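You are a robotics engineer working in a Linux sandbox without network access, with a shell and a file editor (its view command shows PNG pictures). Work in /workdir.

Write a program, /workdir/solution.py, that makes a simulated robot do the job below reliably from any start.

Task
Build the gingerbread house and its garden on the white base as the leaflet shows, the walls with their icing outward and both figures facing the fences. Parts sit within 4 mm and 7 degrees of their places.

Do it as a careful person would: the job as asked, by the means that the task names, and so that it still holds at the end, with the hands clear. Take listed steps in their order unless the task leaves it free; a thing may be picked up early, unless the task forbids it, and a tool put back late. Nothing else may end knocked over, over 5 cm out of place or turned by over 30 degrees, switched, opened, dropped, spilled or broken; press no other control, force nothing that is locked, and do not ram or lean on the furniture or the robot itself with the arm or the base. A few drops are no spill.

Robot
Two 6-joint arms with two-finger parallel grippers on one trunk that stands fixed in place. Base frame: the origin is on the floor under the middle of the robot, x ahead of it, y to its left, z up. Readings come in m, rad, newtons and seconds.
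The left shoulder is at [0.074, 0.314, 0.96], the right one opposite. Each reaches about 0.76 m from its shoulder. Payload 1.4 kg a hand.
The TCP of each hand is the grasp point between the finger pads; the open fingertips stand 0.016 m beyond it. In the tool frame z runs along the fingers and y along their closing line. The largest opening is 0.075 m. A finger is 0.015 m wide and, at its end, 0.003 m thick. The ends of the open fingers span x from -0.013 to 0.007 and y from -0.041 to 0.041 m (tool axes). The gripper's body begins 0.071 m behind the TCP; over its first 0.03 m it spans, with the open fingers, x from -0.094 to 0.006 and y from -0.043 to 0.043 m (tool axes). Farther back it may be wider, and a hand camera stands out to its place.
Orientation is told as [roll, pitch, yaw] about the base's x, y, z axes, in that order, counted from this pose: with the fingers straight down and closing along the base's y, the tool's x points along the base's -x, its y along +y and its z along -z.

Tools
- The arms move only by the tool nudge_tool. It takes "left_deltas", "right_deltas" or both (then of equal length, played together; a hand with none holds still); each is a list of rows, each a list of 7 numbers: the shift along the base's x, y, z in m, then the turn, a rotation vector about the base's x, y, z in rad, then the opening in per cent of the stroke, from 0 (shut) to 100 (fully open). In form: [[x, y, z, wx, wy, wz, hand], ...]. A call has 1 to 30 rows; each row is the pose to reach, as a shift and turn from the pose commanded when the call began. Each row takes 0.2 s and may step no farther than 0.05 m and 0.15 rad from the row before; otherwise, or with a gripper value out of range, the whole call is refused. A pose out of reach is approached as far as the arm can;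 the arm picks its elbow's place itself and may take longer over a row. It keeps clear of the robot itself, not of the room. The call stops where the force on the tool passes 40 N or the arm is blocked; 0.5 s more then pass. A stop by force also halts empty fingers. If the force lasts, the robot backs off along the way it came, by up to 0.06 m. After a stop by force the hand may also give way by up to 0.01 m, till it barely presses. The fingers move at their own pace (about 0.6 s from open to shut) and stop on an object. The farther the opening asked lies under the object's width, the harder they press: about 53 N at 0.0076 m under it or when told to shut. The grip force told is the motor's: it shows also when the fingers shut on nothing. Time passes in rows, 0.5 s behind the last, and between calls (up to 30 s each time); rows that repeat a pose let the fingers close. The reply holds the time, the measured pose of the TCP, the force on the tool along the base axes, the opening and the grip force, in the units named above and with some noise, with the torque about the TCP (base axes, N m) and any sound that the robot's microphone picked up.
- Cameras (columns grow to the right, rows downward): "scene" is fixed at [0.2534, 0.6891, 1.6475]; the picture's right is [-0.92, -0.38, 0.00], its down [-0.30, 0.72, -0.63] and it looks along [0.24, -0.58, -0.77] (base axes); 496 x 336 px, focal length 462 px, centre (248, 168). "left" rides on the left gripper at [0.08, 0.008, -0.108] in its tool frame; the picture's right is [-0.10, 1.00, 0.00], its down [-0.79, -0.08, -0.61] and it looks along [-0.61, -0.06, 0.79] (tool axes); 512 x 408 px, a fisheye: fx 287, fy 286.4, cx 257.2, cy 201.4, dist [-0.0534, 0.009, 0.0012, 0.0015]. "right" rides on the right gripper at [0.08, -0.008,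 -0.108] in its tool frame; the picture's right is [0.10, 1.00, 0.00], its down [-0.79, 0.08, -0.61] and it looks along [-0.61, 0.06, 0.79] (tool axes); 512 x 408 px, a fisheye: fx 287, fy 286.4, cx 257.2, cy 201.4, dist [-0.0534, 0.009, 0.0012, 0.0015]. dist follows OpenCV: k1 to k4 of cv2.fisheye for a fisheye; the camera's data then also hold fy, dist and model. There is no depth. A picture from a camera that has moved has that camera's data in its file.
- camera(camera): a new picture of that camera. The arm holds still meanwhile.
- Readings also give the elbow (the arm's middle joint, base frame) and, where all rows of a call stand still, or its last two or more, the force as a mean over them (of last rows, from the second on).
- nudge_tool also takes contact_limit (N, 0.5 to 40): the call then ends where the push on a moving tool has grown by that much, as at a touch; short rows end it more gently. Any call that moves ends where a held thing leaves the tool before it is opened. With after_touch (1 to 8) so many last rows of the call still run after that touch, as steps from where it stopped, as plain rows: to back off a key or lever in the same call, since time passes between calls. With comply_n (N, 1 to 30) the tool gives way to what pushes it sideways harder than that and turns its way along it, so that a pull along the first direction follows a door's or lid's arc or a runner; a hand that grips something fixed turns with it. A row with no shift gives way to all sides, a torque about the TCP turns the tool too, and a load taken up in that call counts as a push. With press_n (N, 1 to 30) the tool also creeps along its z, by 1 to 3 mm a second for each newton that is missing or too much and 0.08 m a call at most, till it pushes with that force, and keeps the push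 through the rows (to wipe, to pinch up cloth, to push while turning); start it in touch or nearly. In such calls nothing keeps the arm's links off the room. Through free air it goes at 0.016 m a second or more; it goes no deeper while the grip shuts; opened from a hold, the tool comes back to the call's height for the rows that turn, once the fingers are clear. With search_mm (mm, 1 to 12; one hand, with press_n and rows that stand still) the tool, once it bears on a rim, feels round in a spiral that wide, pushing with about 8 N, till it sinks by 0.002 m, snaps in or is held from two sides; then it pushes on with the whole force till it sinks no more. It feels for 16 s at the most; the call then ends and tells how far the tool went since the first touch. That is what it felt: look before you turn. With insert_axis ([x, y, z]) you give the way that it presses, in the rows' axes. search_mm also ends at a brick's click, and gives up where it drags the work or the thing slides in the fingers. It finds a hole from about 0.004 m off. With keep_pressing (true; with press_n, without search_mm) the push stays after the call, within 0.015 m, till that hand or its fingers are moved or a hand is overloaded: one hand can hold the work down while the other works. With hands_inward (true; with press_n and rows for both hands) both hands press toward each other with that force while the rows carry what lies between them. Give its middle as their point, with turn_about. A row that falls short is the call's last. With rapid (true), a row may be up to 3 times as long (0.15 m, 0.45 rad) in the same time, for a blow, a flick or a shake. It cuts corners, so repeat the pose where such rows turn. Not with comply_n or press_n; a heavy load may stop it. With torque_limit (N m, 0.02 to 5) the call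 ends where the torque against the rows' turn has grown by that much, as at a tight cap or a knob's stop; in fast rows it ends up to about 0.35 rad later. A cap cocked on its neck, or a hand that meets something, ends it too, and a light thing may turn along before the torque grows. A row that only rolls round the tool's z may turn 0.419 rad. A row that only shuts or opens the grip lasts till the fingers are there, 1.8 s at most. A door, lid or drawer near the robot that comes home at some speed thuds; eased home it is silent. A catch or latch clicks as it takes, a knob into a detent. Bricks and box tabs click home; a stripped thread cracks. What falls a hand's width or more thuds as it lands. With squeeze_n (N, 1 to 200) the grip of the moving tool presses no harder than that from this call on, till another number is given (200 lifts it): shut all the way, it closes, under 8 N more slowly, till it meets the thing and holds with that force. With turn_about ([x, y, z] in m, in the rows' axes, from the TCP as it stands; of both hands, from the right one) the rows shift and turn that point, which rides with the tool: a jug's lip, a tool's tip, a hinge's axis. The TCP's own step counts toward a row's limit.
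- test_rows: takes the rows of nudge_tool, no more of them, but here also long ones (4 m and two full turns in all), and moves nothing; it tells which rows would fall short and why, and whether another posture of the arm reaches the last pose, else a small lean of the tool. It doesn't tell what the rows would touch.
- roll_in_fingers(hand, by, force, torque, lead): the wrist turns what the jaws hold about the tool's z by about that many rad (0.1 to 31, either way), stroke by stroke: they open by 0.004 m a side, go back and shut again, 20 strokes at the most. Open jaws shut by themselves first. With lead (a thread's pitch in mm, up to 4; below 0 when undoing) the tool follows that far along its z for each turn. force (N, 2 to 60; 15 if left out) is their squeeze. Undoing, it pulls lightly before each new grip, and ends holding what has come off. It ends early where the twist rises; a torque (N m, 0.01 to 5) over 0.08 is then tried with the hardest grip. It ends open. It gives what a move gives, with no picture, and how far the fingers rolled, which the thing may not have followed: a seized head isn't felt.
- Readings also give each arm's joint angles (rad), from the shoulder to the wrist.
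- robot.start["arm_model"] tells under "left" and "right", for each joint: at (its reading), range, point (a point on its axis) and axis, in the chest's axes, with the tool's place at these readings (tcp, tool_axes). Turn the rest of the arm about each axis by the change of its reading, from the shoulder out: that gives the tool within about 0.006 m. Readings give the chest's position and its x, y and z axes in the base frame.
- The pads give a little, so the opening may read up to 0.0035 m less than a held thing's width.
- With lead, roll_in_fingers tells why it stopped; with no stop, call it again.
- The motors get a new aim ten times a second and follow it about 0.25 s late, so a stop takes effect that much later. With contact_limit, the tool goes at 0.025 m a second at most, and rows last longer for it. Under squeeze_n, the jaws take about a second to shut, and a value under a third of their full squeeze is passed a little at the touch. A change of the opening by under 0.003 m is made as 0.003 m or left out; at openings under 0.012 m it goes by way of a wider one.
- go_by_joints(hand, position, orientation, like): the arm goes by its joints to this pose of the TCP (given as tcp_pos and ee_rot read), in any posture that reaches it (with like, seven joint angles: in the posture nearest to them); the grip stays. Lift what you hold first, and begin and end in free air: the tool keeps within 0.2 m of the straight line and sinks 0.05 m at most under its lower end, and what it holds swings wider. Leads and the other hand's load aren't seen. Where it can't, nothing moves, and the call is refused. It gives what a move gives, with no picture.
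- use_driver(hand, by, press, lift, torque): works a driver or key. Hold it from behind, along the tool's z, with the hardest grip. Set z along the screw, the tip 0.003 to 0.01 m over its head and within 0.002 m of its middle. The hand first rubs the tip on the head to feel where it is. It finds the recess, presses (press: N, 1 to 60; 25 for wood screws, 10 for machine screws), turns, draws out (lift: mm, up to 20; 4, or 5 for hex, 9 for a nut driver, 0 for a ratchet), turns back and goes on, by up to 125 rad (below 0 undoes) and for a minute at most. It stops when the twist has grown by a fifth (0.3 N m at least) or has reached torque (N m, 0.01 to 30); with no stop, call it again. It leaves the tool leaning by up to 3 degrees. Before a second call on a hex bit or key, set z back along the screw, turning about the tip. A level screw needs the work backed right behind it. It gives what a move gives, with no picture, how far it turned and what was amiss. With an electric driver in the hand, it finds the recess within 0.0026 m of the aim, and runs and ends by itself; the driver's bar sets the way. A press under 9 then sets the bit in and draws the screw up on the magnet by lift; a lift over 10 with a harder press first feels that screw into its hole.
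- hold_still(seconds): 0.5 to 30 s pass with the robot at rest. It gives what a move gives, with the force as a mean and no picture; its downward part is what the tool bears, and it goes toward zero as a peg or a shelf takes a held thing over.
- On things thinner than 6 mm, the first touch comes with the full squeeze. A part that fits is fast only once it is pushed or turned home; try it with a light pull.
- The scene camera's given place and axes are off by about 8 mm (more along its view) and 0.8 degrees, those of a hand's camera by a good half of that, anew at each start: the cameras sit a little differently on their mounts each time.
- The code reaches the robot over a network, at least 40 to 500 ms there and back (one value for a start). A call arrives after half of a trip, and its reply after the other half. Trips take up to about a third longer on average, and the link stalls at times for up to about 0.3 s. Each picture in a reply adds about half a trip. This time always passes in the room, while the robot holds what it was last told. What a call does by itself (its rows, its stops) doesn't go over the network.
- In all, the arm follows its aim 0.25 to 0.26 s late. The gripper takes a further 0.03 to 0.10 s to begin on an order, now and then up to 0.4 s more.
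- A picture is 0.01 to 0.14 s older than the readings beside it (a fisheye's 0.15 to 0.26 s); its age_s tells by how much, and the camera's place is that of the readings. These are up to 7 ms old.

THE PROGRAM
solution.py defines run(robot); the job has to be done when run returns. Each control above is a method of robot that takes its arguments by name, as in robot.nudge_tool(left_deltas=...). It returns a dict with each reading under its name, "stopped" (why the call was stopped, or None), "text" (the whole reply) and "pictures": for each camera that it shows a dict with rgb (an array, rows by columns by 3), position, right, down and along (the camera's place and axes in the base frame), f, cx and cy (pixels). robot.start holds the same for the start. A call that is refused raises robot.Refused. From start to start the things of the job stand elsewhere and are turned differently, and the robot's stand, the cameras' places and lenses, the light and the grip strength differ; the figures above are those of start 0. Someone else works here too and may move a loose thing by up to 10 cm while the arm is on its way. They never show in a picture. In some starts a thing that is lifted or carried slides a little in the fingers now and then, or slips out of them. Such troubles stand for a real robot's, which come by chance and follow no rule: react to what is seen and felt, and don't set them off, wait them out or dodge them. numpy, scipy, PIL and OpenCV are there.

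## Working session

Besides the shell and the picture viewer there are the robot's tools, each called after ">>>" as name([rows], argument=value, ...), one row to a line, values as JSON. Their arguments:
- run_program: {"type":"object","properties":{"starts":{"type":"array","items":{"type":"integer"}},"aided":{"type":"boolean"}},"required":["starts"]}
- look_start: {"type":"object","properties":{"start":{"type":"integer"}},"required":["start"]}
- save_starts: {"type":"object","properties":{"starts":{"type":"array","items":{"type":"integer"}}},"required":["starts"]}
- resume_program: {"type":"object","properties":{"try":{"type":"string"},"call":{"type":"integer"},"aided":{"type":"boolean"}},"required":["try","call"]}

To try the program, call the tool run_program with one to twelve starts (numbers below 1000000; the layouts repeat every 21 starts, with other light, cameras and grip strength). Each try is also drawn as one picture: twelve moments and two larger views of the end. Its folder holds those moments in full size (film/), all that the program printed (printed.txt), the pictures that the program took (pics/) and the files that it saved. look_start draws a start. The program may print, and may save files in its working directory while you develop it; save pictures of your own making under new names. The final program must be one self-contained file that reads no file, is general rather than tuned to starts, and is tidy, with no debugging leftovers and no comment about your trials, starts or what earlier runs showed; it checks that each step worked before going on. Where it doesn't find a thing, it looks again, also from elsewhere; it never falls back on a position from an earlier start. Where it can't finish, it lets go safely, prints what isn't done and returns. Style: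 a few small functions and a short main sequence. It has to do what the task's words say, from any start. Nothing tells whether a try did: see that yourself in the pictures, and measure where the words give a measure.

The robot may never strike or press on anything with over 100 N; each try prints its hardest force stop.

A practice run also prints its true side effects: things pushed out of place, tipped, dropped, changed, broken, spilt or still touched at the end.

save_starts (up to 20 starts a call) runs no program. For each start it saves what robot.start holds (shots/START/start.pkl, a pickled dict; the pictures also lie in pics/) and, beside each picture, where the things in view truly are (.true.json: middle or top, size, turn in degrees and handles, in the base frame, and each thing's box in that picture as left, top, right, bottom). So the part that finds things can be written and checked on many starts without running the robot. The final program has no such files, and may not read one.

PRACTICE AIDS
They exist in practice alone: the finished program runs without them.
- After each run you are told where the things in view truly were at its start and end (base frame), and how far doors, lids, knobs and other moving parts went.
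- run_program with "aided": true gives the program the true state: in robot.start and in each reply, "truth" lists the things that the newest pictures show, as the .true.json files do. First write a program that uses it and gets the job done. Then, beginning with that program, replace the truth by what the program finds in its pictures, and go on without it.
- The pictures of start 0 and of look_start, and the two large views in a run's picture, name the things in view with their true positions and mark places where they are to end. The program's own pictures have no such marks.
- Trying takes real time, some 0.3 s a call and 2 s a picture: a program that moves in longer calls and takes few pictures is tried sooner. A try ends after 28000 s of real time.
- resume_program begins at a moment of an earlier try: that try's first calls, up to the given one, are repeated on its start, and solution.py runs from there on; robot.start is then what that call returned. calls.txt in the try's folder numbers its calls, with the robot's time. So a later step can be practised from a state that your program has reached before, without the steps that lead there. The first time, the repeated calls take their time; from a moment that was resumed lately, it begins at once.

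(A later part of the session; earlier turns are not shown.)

```bash
cd /workdir && cat src/p9_main.py; cat tmp/h1.py tmp/h3.py dev/ed.py
```

```text
# ---------------------------------------------------------------- the job

def leaflet(base):
    """The leaflet's steps in their order: the kind of part, and the seats that would do for it."""
    def slot(x, y, yaws=(0, 180), depth=GROOVE, **more):
        return [Seat(base, spot(x, y, BASE_TOP - GROOVE, yaw), depth, 8, **more) for yaw in yaws]

    def on_top(place):
        return [Seat(base, place @ spot(0, 0, 0, yaw)) for yaw in (0, 180)]

    under_hooks = [[spot(12, 0, 80, turn), spot(12, 0, 22, turn), spot(0, 0, 24)] for turn in (28, -28)]
    return [('gable', slot(84.5, 0, [180])), ('gable', slot(-14.5, 0, [0])),
            *[('wall', [seat for way in under_hooks for seat in slot(35, 44.5 * side, [-90 * side], way=way)]) for side in (-1, 1)],
            *[('roof', on_top(spot(35, 30.5 * side, 92.5) @ spin(X, -side * 40 * DEG))) for side in (1, -1)],
            ('chimney', on_top(spot(35, 0, 116))),
            ('forked tree', slot(40, -114)), ('pointed tree', slot(40, -114, (90, -90), 80, way=[spot(0, 0, 100)], catches=(44, GROOVE))),
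            ('figure', slot(-45, -114, [0])), ('figure', slot(0, 112, [0])),
            ('stick', slot(-85, 120, range(0, 360, 90))), ('fence', slot(-90, 52)), ('fence', slot(-90, -52))]


def survey(scene):
    """Finds the kit, calibrates both arms on it and looks for the parts that lie loose."""
    for arm in scene.arms:
        arm.follow([arm.parked])
    scene.find_kit()
    for arm in scene.arms:
        scene.park(scene.other(arm))
        scene.calibrate(arm)
    checkpoint(scene, 'calibrated')
    for part in scene.parts:
        if not part.seat:
            find(scene, part)


def recover(scene, leg):
    """After a part was missed or lost: clears the hand and looks for the part."""
    arm, part = leg.arm, leg.part
    if arm.part:
        part.pose = arm.tool @ arm.hold
        arm.let_go(leg.width + 20 * MM)
    arm.glide([arm.tool @ BACK], 0.2)
    find(scene, part, [stance.seat for stance in (leg.source, leg.target) if stance])


def bring(scene, parts, goals):
    """Brings the handiest of the parts to one of the goals, in as many legs as it takes."""
    for _ in range(10):
        leg = cheapest(plan(scene, part, goals) for part in parts)
        if leg.cost == np.inf:
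            if not leg.part.seat or leg.part.seat.depth or leg.part.middle[0] < 0.55:
                raise Trouble(f'no arm can bring the {leg.part.name} to its place')
            rake(scene, leg.part)
            continue
        say(leg.part.name, desc(leg))
        parts = [leg.part]
        try:
            if leg.source:
                pick(scene, leg)
            put(scene, leg.arm, leg.target)
        except Trouble as trouble:
            say('MISHAP', trouble)
            leg.part.mishaps += 1
            if isinstance(trouble, Lost) or not leg.arm.part:
                recover(scene, leg)
        checkpoint(scene, 'put')
        if leg.part.seat in goals:
            return leg.part
    raise Trouble(f'the {parts[0].name} could not be brought to its place')


def draw_near(scene):
    """Pulls a base that stands far off nearer, after clearing the gap before it."""
    if scene.base.pose[0, 3] > 0.535:
        for part in scene.parts:
            x, y, _ = at(inv(scene.base.pose), part.middle) / MM
            if not part.seat.depth and x < -110 and abs(y) < 175:
                places = free_places(scene, scene.room(part), part)
                bring(scene, [part], [seat for seat in places if seat.up[2] > 0.9 and abs(seat.place[1, 3]) > 200 * MM])
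        pull_base(scene, 44 * MM)


def audit(scene, built):
    """Looks over the parts that stand free once more, and puts back any that has shifted; the chimney comes off before a roof does."""
    views, chimney = {}, scene.parts[-1]
    for part, goals in built.items():
        if part.name not in ('gable', 'wall', 'forked tree'):
            if part.seat in goals:
                side = np.sign(part.seat.place[1, 3] + MM)
                views[side] = views.get(side) or scene.inspect(at(scene.base.pose, np.array([-30, 80 * side, 50]) * MM))
                try:
                    verify(scene, part, views[side], 1.1)
                except Lost:
                    find(scene, part, goals)
            if part.seat not in goals:
                if part.name == 'roof' and chimney.seat in built[chimney]:
                    bring(scene, [chimney], [seat for seat in free_places(scene, scene.room(chimney), chimney) if seat.up[2] > 0.9])
                views.clear()
                bring(scene, [part], goals)


def withdraw(scene, arm):
    """Sets down what the hand still holds, and takes the arm out of the way."""
    with contextlib.suppress(Trouble):
        if arm.part:
            bring(scene, [arm.part], free_slots(scene, scene.room(), arm.part) + free_places(scene, scene.room(), arm.part))
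    with contextlib.suppress(Trouble):
        if arm.part:
            points = arm_points(arm, arm.q, arm.opening, arm.load())
            arm.glide([pose(-Z * max(0, (points[:, 2] - scene.room().height(points)).min())) @ arm.tool], 0.15)
            arm.let_go(arm.opening + 20 * MM)
            arm.glide([arm.tool @ BACK], 0.3)
        scene.park(arm)


def run(robot):
    cv2.setNumThreads(1)
    scene, built = Scene(robot), {}
    try:
        survey(scene)
        checkpoint(scene, 'found')
        draw_near(scene)
        for kind, goals in leaflet(scene.base):
            built[bring(scene, [part for part in scene.parts if part.name == kind and part not in built], goals)] = goals
        say('AUDIT')
        audit(scene, built)
    except Trouble as trouble:
        say('NOT DONE', trouble)
        print(f'Stopped, as {trouble}.')
    for arm in scene.arms:
        withdraw(scene, arm)
    checkpoint(scene, 'end')
    missing = [part.name for part in scene.parts if part.seat not in built.get(part, ())]
    print('Not in place: ' + ', '.join(missing) if missing else 'The house and its garden are built.')
exec(open('/workdir/dev/off.py').read())
def say(*a): print(*a)
for run,n,k in (('044_303',406,3),('044_307',167,2),('044_301',237,3)):
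    S=scene_of(run,n);arm=[a for a in S.arms if a.part][0];part=arm.part;other=S.other(arm)
    print(run,'other',other.q-other.parked)
    for seat in leaflet(S.base)[k][1]:
        st=stances(arm,S.room(),part,seat)[0];print(' cost',st.cost,st.lean)
        if st.cost>100: continue
        T=seat.pose@seat.way[0]@spin(Y,st.lean)@inv(arm.hold);goal=arm.nearest(T)
        print('  q',arm.q*10,'goal',goal*10,'miss',gap(T,arm.tool_at(goal)),'leeway',arm.joints(T)[1]*1e3)
        room=S.room(shunned=arm_points(other,other.q,other.opening,other.load()))
        load=arm.load();load=np.vstack([load, load - arm.tool[2, :3] * 12 * MM])
        print('  ends',room.clearance(arm_points(arm,np.array([arm.q,goal]),arm.opening,load))*1e3)
        for first,last,middle in ((0,0,0),(.03,.03,0),(.07,.07,0),(.12,.12,0),(.12,.12,.14),(.07,0,.06)):
            a, b = raised(arm, arm.q, first), raised(arm, goal, last)
            path = [a, raised(arm, (a + b) / 2, middle), b, goal]
            steps = np.array([q for p, r in zip([arm.q, *path], path) for q in arm.between(p, r, 0.25)])
            P=arm_points(arm, steps, arm.opening, load);clear = room.clearance(P);i=clear.argmin();j=(P[i,:,2]-room.height(P[i])).argmin()
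            print('   ',first,last,middle,'min %.0f at %d/%d'%(clear.min()*1e3,i,len(steps)),'pt',j,len(HAND_SKIN),len(HAND_SKIN)+len(load),at(inv(S.base.pose),P[i,j])*1e3)
exec(open('/workdir/dev/off.py').read())
import re
src=open('/workdir/src/p7_plan.py').read().replace("        leeway[1] += 8 * MM * (len(seat.way) > 1)\n","")
old=stances;exec(src[src.index('def stances'):src.index('def free_slots')]);new=stances
def seats(S,side,ways): return [Seat(S.base,spot(35,44.5*side,8,-90*side),14,8,way) for way in ways]
W={'top':[[spot(12,0,80,t),spot(12,0,22,t),spot(0,0,24)] for t in(28,-28)],
   'l28':[[spot(12,0,108,t)@spin(Y,l*DEG),spot(12,0,22,t),spot(0,0,24)] for t in(28,-28) for l in (0,20)],
   'l34':[[spot(15,0,112,t)@spin(Y,l*DEG),spot(15,0,22,t),spot(0,0,24)] for t in(34,-34) for l in (0,20)],
   'no':[[spot(15,0,22,t),spot(0,0,24)] for t in(34,-34)]}
runs=sorted(glob.glob('/workdir/runs/04[34]_*'))[int(sys.argv[1])::2]
for d in runs:
    run=d[-12:].replace('start','');L=open(d+'/out.txt').read().split('\n')
    ns=[int(l[1:l.index(']')]) for l in L if re.match(r'\[\d+\] wall \[',l)]
    if not ns: continue
    S=scene_of(run,ns[0]);line=run+' L%2d'%(int(run[4:])%21)
    for side in(-1,1):
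        line+=' |'
        for k,ways in W.items():
            stances=old if k=='top' else new
            best=[]
            for part in S.parts[3:4]:
                room=S.room(part);leg=legs_by(S,room,part,GRIPS['wall']);best.append(cheapest(leg(part.seat,g) for g in seats(S,side,ways)))
            b=cheapest(best);line+=' %s %4.1f/%4.1f%s'%(k,b.cost,b.target.cost,b.arm.name[0])+('%+d'%np.sign(rotvec(b.target.seat.way[1])[2])+' '+str(round((b.target.lean or 0)/DEG)) if k=='l34' else '')
    print(line,flush=True)
def sub(f,a,b):
    f='/workdir/src/'+[x for x in __import__('os').listdir('/workdir/src') if x.startswith(f)][0]
    s=open(f).read();assert s.count(a)==1,(f,a,s.count(a));open(f,'w').write(s.replace(a,b))
def cut(f,a,b,new):
    f='/workdir/src/'+[x for x in __import__('os').listdir('/workdir/src') if x.startswith(f)][0]
    s=open(f).read();i=s.index(a);j=s.index(b,i) if b else len(s);open(f,'w').write(s[:i]+new+s[j:])
```

```bash
cd /workdir && cat src/p4_arm.py src/p6b_find.py; cat src/p1_kin.py
```

```text
# ---------------------------------------------------------------- an arm: its calibration, its hand and its motion

STROKE, PAD = 75 * MM, 8 * MM
FINGER_SKINS, HAND_SKIN = [skin(faces) for faces in FINGERS], skin(PALM + CAMERA, 11 * MM)


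class Arm:
    """Poses are true ones in the base frame; joint angles are as the motors read them."""
    DOUBT = np.array([16, 16, 8, 15, 15, 25] + [10, 15, 20, 40, 20, 20] + [5, 5] + [4, 4, 5, 7, 7, 7]) * 1e-3
    FRICTION, DROOP = np.array([[5, 15, 10, 9, 9.5, 8], [0, -3.5, -6, 0, 0, 0]]) * 1e-3

    def __init__(self, robot, name):
        self.robot, self.name, self.side = robot, name, 1 if name == 'left' else -1
        self.errors, self.doubt, self.slop = np.zeros(len(self.DOUBT)), np.diag(self.DOUBT), pose()
        self.read(robot.start)
        self.sent, self.aim, self.grip = forward(self.q, self.side), self.q, self.opening
        self.mount = inv(self.sent) @ View(robot.start['pictures'][name]).pose
        self.friction, self.droop = self.FRICTION, self.DROOP
        self.parked = inverse(pose((0.24, 0.5 * self.side, 0.99)) @ FINGERS_DOWN, self.side)[0]
        self.part, self.hold, self.share = None, None, 1

    def read(self, reply):
        turn = Rotation.from_euler('xyz', reply[self.name + '_ee_rot']).as_rotvec()
        self.q = inverse(pose(reply[self.name + '_tcp_pos'], turn) @ FINGERS_DOWN, self.side)[0]
        self.opening, self.squeeze, self.reply = reply[self.name + '_opening'], reply[self.name + '_grip_force'], reply

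    # The errors are: the arm's footing (6), joint offsets (6), sag of shoulder and wrist (2), the camera's seat (6).
    # The slop is what they left unexplained at the last look.

    @staticmethod
    def offsets(q, errors):
        sag = errors[..., 12:14] * np.sin(np.stack([q[..., 1], q[..., 1:4].sum(-1)], -1))
        return errors[..., 6:12] + sag @ np.eye(6)[[1, 3]]

    def tool_at(self, q, errors=None):
        errors = self.errors if errors is None else errors
        return self.slop @ twist(errors[..., :6]) @ forward(q + self.offsets(q, errors), self.side)

    def camera_at(self, q, errors=None):
        errors = self.errors if errors is None else errors
        return self.tool_at(q, errors) @ self.mount @ pose(errors[..., 14:17], errors[..., 17:])

    @property
    def tool(self):
        return self.tool_at(self.q)

    def joints(self, tools):
        """Joint angles for tool pose(s), and the leeway in m (a radian of joint travel counts as 0.15 m)."""
        q, spare = inverse(inv(self.slop @ twist(self.errors[:6])) @ tools, self.side)
        q = q - self.offsets(q, self.errors)
        travel = np.minimum(np.delete(q - JOINT_MIN, 2, -1).min(-1), (JOINT_MAX - q).min(-1))
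        return q, np.minimum(spare - 4 * MM, 0.15 * (travel - 0.03))

    def nearest(self, tool):
        """Joint angles for a tool pose; if it is out of reach, those that miss it least at the pads or the held part's foot."""
        q, bounds = self.joints(tool)[0], (JOINT_MIN + 0.017, JOINT_MAX - 0.017)
        if (q == np.clip(q, *bounds)).all():
            return q
        points = apply(self.hold, self.part.foot) if self.part else [Z * PAD]

        def miss(angles):
            tried = self.tool_at(angles)
            return np.r_[(apply(tried, points) - apply(tool, points)).ravel() / len(points) ** 0.5, 0.02 * rotvec(tried @ inv(tool))] / MM

        return least_squares(miss, np.clip(q, *bounds), bounds=bounds, max_nfev=25).x

    def hand(self, tool=None):
        tool = self.tool if tool is None else tool
        return [Body('hand', PALM, tool)] + [Body('hand', faces, tool @ pose(Y * side * self.opening / 2)) for faces, side in zip(FINGERS, (1, -1))]

    def limb(self):
        """Cubes that stand for the forearm, the wrist and the camera."""
        return [Body('arm', CAMERA, self.tool)] + [Body('arm', CUBE, pose(centre)) for centre in self.spheres(self.q)]

    def load(self):
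        return apply(self.hold, skin(self.part.faces)) if self.part else ()

    def view(self):
        view = View(self.robot.camera(camera=self.name)['pictures'][self.name])
        self.q, self.slop = inverse(view.pose @ inv(self.mount), self.side)[0], pose()
        view.pose, view.masks = self.camera_at(self.q), self.hand()
        return view

    def freedom(self, view, riders):
        """How the doubt about the errors would move the view and what rides with the hand."""
        tried = self.errors + self.doubt.T * 1e-3
        moves = [motion_of(place(self.q, tried) @ inv(place(self.q))).T * 1e3 for place in (self.camera_at, self.tool_at)]
        return {view: moves[0], **dict.fromkeys(riders, moves[1])}

    def learn(self, view, unknowns, cover):
        self.errors = self.errors + self.doubt @ unknowns
        self.slop = view.pose @ inv(self.camera_at(self.q))
        self.doubt = np.linalg.cholesky(self.doubt @ cover @ self.doubt.T + np.diag(self.DOUBT * 0.004) ** 2)

    def spheres(self, q):
        """Centres of 4 cm spheres that cover the forearm and the wrist."""
        _, elbow, first, wrist = links(q + self.offsets(q, self.errors), self.side)
        motor = unit(np.cross(np.cross(Z, wrist - shoulder(self.side)), first - wrist))
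        centres = [elbow + (first - elbow) * share for share in (0.2, 0.4, 0.6, 0.8, 1)] + [(first + wrist) / 2, wrist, wrist + 0.06 * motor]
        return apply(twist(self.errors[:6]), np.stack(centres, -2))

    def between(self, a, b, pace):
        distance, angle = gap(forward(a, self.side), forward(b, self.side))
        count = int(max(distance / 0.04, angle / 0.13, abs(b - a).max() / 0.15) / pace) + 1
        return list(np.linspace(a, b, count + 1)[1:])

    def send(self, aims, opening=None):
        """Gives the motors these aims in turn. A light grip is at times told as lost, so the squeeze decides about that."""
        aims = np.clip(aims, JOINT_MIN - [0, 0, 0.1, 0, 0, 0], JOINT_MAX)
        aims = [step for a, b in zip([self.aim, *aims], aims) for step in self.between(a, b, 1)]
        now, rest = (aims, []) if len(aims) <= 30 else (aims[:28] + aims[27:28] * 2, aims[28:])
        self.grip = self.grip if opening is None else np.clip(opening, 0, STROKE)
        tools = forward(np.array(now), self.side)
        rows = np.c_[tools[:, :3, 3] - self.sent[:3, 3], rotvec(tools @ inv(self.sent)), np.full(len(tools), min(100, 100 * self.grip / STROKE))]
        try:
            reply = self.robot.nudge_tool(**{self.name + '_deltas': rows.tolist()})
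        except self.robot.Refused as refusal:
            raise Trouble(f'a move of the {self.name} arm was refused: {refusal}') from refusal
        self.read(reply)
        self.sent, self.aim = tools[-1], now[-1]
        if reply['stopped'] or 'out of reach' in reply['text']:
            self.sent, self.aim = forward(self.q, self.side), self.q
            self.pin()
        if 'would meet' in reply['text']:
            raise Trouble(f'the robot is in the way of its {self.name} arm')
        if reply['stopped']:
            row = re.search(r'row (\d+).*left the tool', reply['stopped'])
            if not row:
                raise Trouble(f'the {self.name} arm was stopped: {reply["stopped"]}')
            rest = aims[min(int(row[1]), len(aims)) - 1:]
        if self.part and self.squeeze < 1.2:
            raise Lost(self.part)
        if rest:
            self.send(rest)

    def pin(self):
        """Commands the present aim outright: rows count from the commanded pose, which stops and long calls leave some millimetres off."""
        turn = Rotation.from_matrix((self.sent @ inv(FINGERS_DOWN))[:3, :3]).as_euler('xyz')
        with contextlib.suppress(self.robot.Refused):
            for _ in range(3):
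                self.read(self.robot.go_by_joints(hand=self.name, position=self.sent[:3, 3].tolist(), orientation=turn.tolist(),
                                                  like=list(self.reply[self.name + '_joint angles'])))
                if not self.reply['stopped']:
                    break

    def follow(self, path, pace=0.7, opening=None):
        """Goes through joint angles, aiming ahead of each joint by its friction; at rest that lead is taken back."""
        lead, aims = np.clip(self.aim - self.droop - self.q, -self.friction, self.friction), []
        for a, b, speed in zip([self.q, *path], path, np.broadcast_to(pace, len(path))):
            lead = np.where(abs(b - a) > 0.002, np.sign(b - a) * self.friction, lead)
            aims += [step + self.droop + lead for step in self.between(a, b, speed)]
        self.send(aims + [aims[-1], aims[-1], path[-1] + self.droop], opening)

    def glide(self, tools, pace):
        """Goes through tool poses along straight lines."""
        path = []
        for a, b in zip([self.tool, *tools], tools):
            distance, angle = gap(a, b)
            path += map(self.nearest, blend(a, b, np.linspace(0, 1, int(max(distance, 0.15 * angle) / (10 * MM)) + 2)[1:]))
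        self.follow(path, pace)

    def approach(self, start, end):
        """Comes slowly to the end pose with all joints under way, and learns their friction and droop from what the pads miss by."""
        first, last = self.nearest(start), self.nearest(end)
        way = np.where(last - first > -0.004, 1, -1)
        first = last - way * np.maximum(abs(last - first), 0.02)
        self.follow([first, last + 0.4 * (first - last), last], (0.5, 0.15, 0.07))
        tools = forward(last + np.eye(7, 6) * MM, self.side) @ pose(Z * PAD)
        effects = np.c_[tools[:6, :3, 3] - tools[6, :3, 3], 0.1 * rotvec(tools[:6] @ inv(tools[6]))] / MM
        miss = np.linalg.solve(effects @ effects.T + 0.05 ** 2 * np.eye(6), effects @ effects.T @ (last - self.q))
        miss *= 0.008 / max(0.008, abs(miss).max())
        self.friction = np.clip(self.friction + 0.3 * miss * way, 0.4 * self.FRICTION, 1.8 * self.FRICTION)
        self.droop = np.clip(self.droop + 0.55 * miss, self.DROOP - 0.012, self.DROOP + 0.012)

    def jaws(self, opening):
        self.send([self.aim], opening)

    def pinch(self, width):
        """Closes lightly on a part and tells whether the jaws hold it.

        Counted from shut, the jaws stop at whole millimetres, under 12 mm at even ones. Asked for a little more than such a stop,
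        they go there gently; asked for a little less, they snap at the part and crush it.
        """
        before, t0 = self.opening, self.reply['clock']  #D
        self.jaws(2 * MM * np.floor((width - 0.5 * MM) / (2 * MM)) + (0.5 if width < 13 * MM else 0.3) * MM)
        note('pinch %.1f > %.1f mm %.1f N %.1f s' % (before / MM, self.opening / MM, self.squeeze, self.reply['clock'] - t0))
        return self.squeeze > 2

    def let_go(self, opening):
        self.part = None
        self.send([self.q + self.droop], opening)


# ---------------------------------------------------------------- finding parts that lie loose

SWEEP = [(-20, -240), (-110, -40), (150, -150), (60, 40), (-80, 220), (90, 250), (-200, -200), (-200, 120), (180, 100), (0, 380)]
ON_ITS_SIDES = [spin(axis, turn * DEG) for axis in (X, Y) for turn in (90, -90)]
RESTS = {'roof': [pose()], 'chimney': [pose(), ON_ITS_SIDES[0], ON_ITS_SIDES[2], spin(X, np.pi)], 'stick': ON_ITS_SIDES[:1],
         **dict.fromkeys(OUTLINES, ON_ITS_SIDES[2:])}


def lying(part, place, rest, yaw):
    """The pose in which a part lies with its middle over a place."""
    points = apply(rest, part.points)
    return pose(place, Z * yaw * DEG) @ pose(-(points.min(0) + points.max(0) * (1, 1, 0)) / (2, 2, 1)) @ rest


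def guesses(scene, views, part, place, reach):
    """The poses round a place in which the part would explain the views best: each unlike the others, and only a few at any one spot."""
    known = [scene.table(), scene.board, scene.base] + [other for other in scene.parts if other.seat]
    grid = floor_plan(place, 0.22, 2.5 * MM)
    grid[..., 2] = scene.room(*scene.parts).height(grid, 6 * MM)
    allowed = (abs(apply(inv(scene.board.pose), grid)[..., :2] - (-20 * MM, 30 * MM)) < (210 * MM, 370 * MM)).all(-1)
    allowed &= abs(grid - place)[..., :2].max(-1) < reach
    rests = [lying(part, np.zeros(3), rest, yaw) for rest in RESTS[part.name] for yaw in range(0, 180 if part.name == 'roof' else 360, 15)]
    scans, found = scan([Chart(view, known) for view in views], part.faces, rests, grid), []
    for area, guess in leaders(((area, pose(point) @ rest) for rest, areas in zip(rests, scans) for area, point in peaks(areas * allowed, grid, 6)), 999):
        twins = [guess] + [guess @ spin(Z, np.pi)] * (part.name not in OUTLINES)
        crowded = sum(gap(guess, other)[0] < reach / 3 for other in found) > 2
        if area > 1e-4 and not crowded and all(np.any(np.array(gap(twin, other)) > (25 * MM, 40 * DEG)) for other in found for twin in twins):
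            found.append(guess)
    return found[:8]


def identify(scene, views, part, place, reach):
    """Fits a part round a place in every likely way; gives the best share of agreeing edges and leaves it in that pose."""
    def fitted(guess):
        part.pose, tilt = guess, 0.5 if part.name == 'chimney' else 5
        share = scene.refine(views, part, loose([part], pose(part.middle), (3, 3, tilt), (tilt, tilt, 6)), (14, 8, 4))
        note('guess %.2f' % share, inv(scene.board.pose) @ part.pose, part)
        return share, part.pose

    best = 0, NOWHERE
    for guess in guesses(scene, views, part, place, reach):
        best = leaders([best, fitted(guess)])[0] if best[0] < 0.8 else best
    if part.name == 'chimney' and 0.15 < best[0] < 0.8:
        turns = [spin(Z, np.pi / 2), spin(X, np.pi), spin(X, np.pi) @ spin(Z, np.pi / 2)]
        best = leaders([best] + [fitted(best[1] @ spot(0, 0, 20) @ turn @ spot(0, 0, -20)) for turn in turns])[0]
    share, part.pose = best
    return share


def find(scene, part, seats=()):
    """Looks for a part in the given slots, then where it was last, then all over the board and round it."""
    places = [part.middle] * int(part.pose[2, 3] > 0) + [at(scene.board.pose, (x * MM, y * MM, 0)) for x, y in SWEEP]
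    part.seat = None
    for seat in (seat for seat in seats if seat.depth):
        part.pose = seat.pose
        share = scene.refine(scene.inspect(part.middle, part), part, sway(part, seat, 2), (14, 4))
        note('in slot %.2f' % share, inv(seat.pose) @ part.pose, part)
        if share > 0.45:
            part.seat = seat
            return
    for place in places[:1] + places * 2:
        for reach, enough in ((0.22, 0.7), (0.05, 0.45)):
            part.pose, place = NOWHERE, np.r_[place[:2], BOARD_HEIGHT]
            views = scene.inspect(place)
            share = identify(scene, views, part, place, reach) if views else 0
            if share > enough + 0.15 * (part.name in OUTLINES):
                part.seat = Seat(scene.board, inv(scene.board.pose) @ part.pose)
                return
            if share < 0.21:
                break
            place = part.middle
    part.pose = NOWHERE
    raise Trouble(f'the {part.name} was not found')

# ---------------------------------------------------------------- the arms' kinematics

UPPER_ARM, FOREARM, WRIST, ELBOW_ZERO = 0.264, 0.25224, 0.074, 0.24017
FLANGE = pose((0.044, 0, 0.1663))
FINGERS_DOWN = spin(Y, np.pi)
JOINT_MIN = np.array([-2.58, -1.53, 0.4, -1.535, 0.15, -2.059])
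JOINT_MAX = np.array([3.01, 2.05, 3.05, 1.535, 2.99, 2.059])


def shoulder(side):
    return np.array([0.06, 0.3 * side, 0.96])


def links(q, side):
    """Shoulder, elbow, first wrist joint and wrist centre; side is 1 for the left arm, -1 for the right."""
    out = np.stack([np.cos(q[..., 0]), -side * np.sin(q[..., 0]), 0 * q[..., 0]], -1)
    points = [shoulder(side) + 0.02 * out]
    for length, lean in ((UPPER_ARM, q[..., 1]), (FOREARM, q[..., 1] + q[..., 2] - ELBOW_ZERO), (WRIST, q[..., 1:4].sum(-1))):
        points.append(points[-1] + length * (np.sin(lean)[..., None] * out + np.cos(lean)[..., None] * Z))
    return points


def forward(q, side):
    return (pose(links(q, side)[-1], -side * q[..., :1] * Z) @ spin(Y, q[..., 1:4].sum(-1) - np.pi)
            @ spin(X, side * (q[..., 4] - np.pi / 2)) @ spin(Z, side * q[..., 5]) @ FINGERS_DOWN @ FLANGE)


def inverse(t, side):
    """Joint angles for tool pose(s), and the reach to spare in m (negative when out of reach)."""
    wrist = t @ inv(FLANGE) @ FINGERS_DOWN
    v = wrist[..., :3, 3] - shoulder(side)
    heading = np.arctan2(v[..., 1], v[..., 0])
    m = spin(Z, -heading) @ wrist
    lean = np.arctan2(m[..., 0, 2], m[..., 2, 2]) + np.pi
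    r = np.hypot(v[..., 0], v[..., 1]) - 0.02 - WRIST * np.sin(lean)
    h = v[..., 2] - WRIST * np.cos(lean)
    bend = np.arccos(np.clip((r * r + h * h - UPPER_ARM ** 2 - FOREARM ** 2) / (2 * UPPER_ARM * FOREARM), -1, 1))
    lift = np.arctan2(r, h) - np.arctan2(FOREARM * np.sin(bend), UPPER_ARM + FOREARM * np.cos(bend))
    q = np.stack([-side * heading, lift, bend + ELBOW_ZERO, lean - lift - bend - ELBOW_ZERO,
                  np.pi / 2 - side * np.arcsin(np.clip(m[..., 1, 2], -1, 1)), side * np.arctan2(m[..., 1, 0], m[..., 1, 1])], -1)
    return q, UPPER_ARM + FOREARM - np.hypot(r, h)
```

```bash
cd /workdir && cat src/p0_head.py; cat dev/off.py dev/m9.py dev/mk.sh dev/final.py; cp -r src tmp/src_v7
```

```text
"""Builds the gingerbread house and its garden as the leaflet shows."""
import collections
import contextlib
import functools
import itertools
import re

import cv2
import numpy as np
from scipy.ndimage import gaussian_filter1d
from scipy.optimize import least_squares
from scipy.spatial.transform import Rotation

MM = 0.001
DEG = np.pi / 180
X, Y, Z = np.eye(3)


class Trouble(Exception):
    """A step did not work out."""


class Lost(Trouble):
    """A part is not where it was thought to be."""

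    def __init__(self, part):
        super().__init__(f'the {part.name} is lost')
        self.part = part


# ---------------------------------------------------------------- poses

def pose(place=(0, 0, 0), turn=(0, 0, 0)):
    """4 x 4 pose(s) from place(s) and rotation vector(s)."""
    place, turn = np.broadcast_arrays(np.asarray(place, float), np.asarray(turn, float))
    out = np.zeros(place.shape[:-1] + (4, 4))
    out[..., :3, :3] = Rotation.from_rotvec(turn.reshape(-1, 3).copy()).as_matrix().reshape(out.shape[:-2] + (3, 3))
    out[..., :3, 3] = place
    out[..., 3, 3] = 1
    return out


def spin(axis, angle):
    return pose(turn=np.multiply.outer(angle, axis))


def inv(t):
    out = np.zeros_like(t)
    out[..., :3, :3] = np.swapaxes(t[..., :3, :3], -1, -2)
    out[..., :3, 3] = -np.einsum('...ji,...j->...i', t[..., :3, :3], t[..., :3, 3])
    out[..., 3, 3] = 1
    return out


def apply(t, points):
    return np.asarray(points) @ np.swapaxes(t[..., :3, :3], -1, -2) + t[..., None, :3, 3]


def at(t, point):
    return t[..., :3, :3] @ np.asarray(point, float) + t[..., :3, 3]


def rotvec(t):
    return Rotation.from_matrix(t[..., :3, :3]).as_rotvec()


def unit(v):
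    return v / (np.linalg.norm(v, axis=-1, keepdims=True) + 1e-12)


def blend(a, b, share):
    """Poses on the straight way from pose a to pose b."""
    share = np.asarray(share, float)[..., None]
    out = pose(turn=share * rotvec(b @ inv(a))) @ a
    out[..., :3, 3] = a[:3, 3] + share * (b[:3, 3] - a[:3, 3])
    return out


def gap(a, b):
    """Distance and angle between two poses."""
    d = inv(a) @ b
    return np.linalg.norm(d[:3, 3]), np.linalg.norm(rotvec(d))

# offline helpers: scene from a checkpoint, placed views from the log
exec(open('/workdir/dev/base.py').read())
FACES=dict(SHAPES,board=BOARD,base=BASE,table=TABLE)
class Un(pickle.Unpickler):
    def persistent_load(s,p): return None if p=='spy' else globals()[p[1:]] if p[0]=='c' else FACES[p[1:]]
def folder(run): return glob.glob('/workdir/runs/'+run.replace('_','_start'))[0]
def scene_of(run,n=None):
    fs=sorted(glob.glob(folder(run)+'/ck_*.pkl'),key=lambda f:int(f.split('_')[-1][:-4]));f=fs[0] if n is None else [x for x in fs if int(x.split('_')[-1][:-4])<=n][-1]
    S=Un(open(f,'rb')).load()
    for b in S.parts+[S.board,S.base]: b.points=outline_points(b.faces);b.mishaps=0;b.foot=b.points[b.points[:,2]<1*MM]
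    return S
def logged(run):
    run=folder(run);SH,LOG=pickle.load(open(run+'/log.pkl','rb'))
    calls=[int(l.split()[0]) for l in open(run+'/calls.txt') if l.strip().endswith('camera')]
    pics=sorted([f for f in glob.glob(run+'/pics/*.png') if not os.path.basename(f).startswith('000')],key=lambda f:int(os.path.basename(f).split('_')[0]))
    return SH,dict(zip(calls[::-1],pics[::-1])),LOG
HANDS=[PALM]+FINGERS+[PALM]+FINGERS+[CAMERA]+[CUBE]*8
def view_of(SH,files,n):
    v=load(files[n]);c=[x for x in SH if x[0] in(n,n+1)];c=[x for x in c if x[0]==n] or c
    d=[np.linalg.norm(x[1][:3,3]-v.pose[:3,3]) for x in c];x=[x for x,e in zip(c,d) if e<min(d)+0.01][-1]
    v.pose=x[1];v.masks=[Body('h',f,p) for f,p in zip(HANDS,x[3])];v.bodies=[Body(k,FACES[k],p) for k,p in x[2] if k in FACES];return v
def note(tag,t=None,part=None): print('  ',tag,'' if t is None else '%s %s'%(t[:3,3]*1e3,rotvec(t)/DEG))
def scene_at(run,n):
    class R: pass
    r=R();r.start=pickle.load(open('/workdir/shots/0/start.pkl','rb'));S=Scene(r);SH,files,LOG=logged(run);x=[x for x in SH if x[0]<=n][-1]
    for b,(k,p) in zip([S.board,S.base]+S.parts,x[2]): b.pose=p
    return S,SH,files
_run=run
def run(robot):
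    robot=begin(robot)
    try: _run(robot);score(robot)
    except Exception: say(traceback.format_exc())
    finally: finish()
#!/bin/bash
# usage: dev/mk.sh main.py  -> solution.py = sources + harness + main
cd /workdir; (echo "import os; os.environ['OMP_NUM_THREADS']=os.environ['OPENBLAS_NUM_THREADS']='1'"; cat src/p*.py; echo; echo 'cv2.setNumThreads(1)'; cat dev/harness.py "$1") > solution.py; python3 -c "import ast;ast.parse(open('/workdir/solution.py').read())"
# builds the tidy program from the sources
import glob,re,sys
out=[]
for l in ''.join(open(f).read() for f in sorted(glob.glob('/workdir/src/p*.py'))).splitlines():
    if re.match(r'\s*(note|say|checkpoint)\(',l) or l.endswith('#D'): continue
    if '#F ' in l: l=re.match(r'\s*',l)[0]+l.split('#F ')[1]
    out.append(l)
open(sys.argv[1],'w').write('\n'.join(out)+'\n')
```

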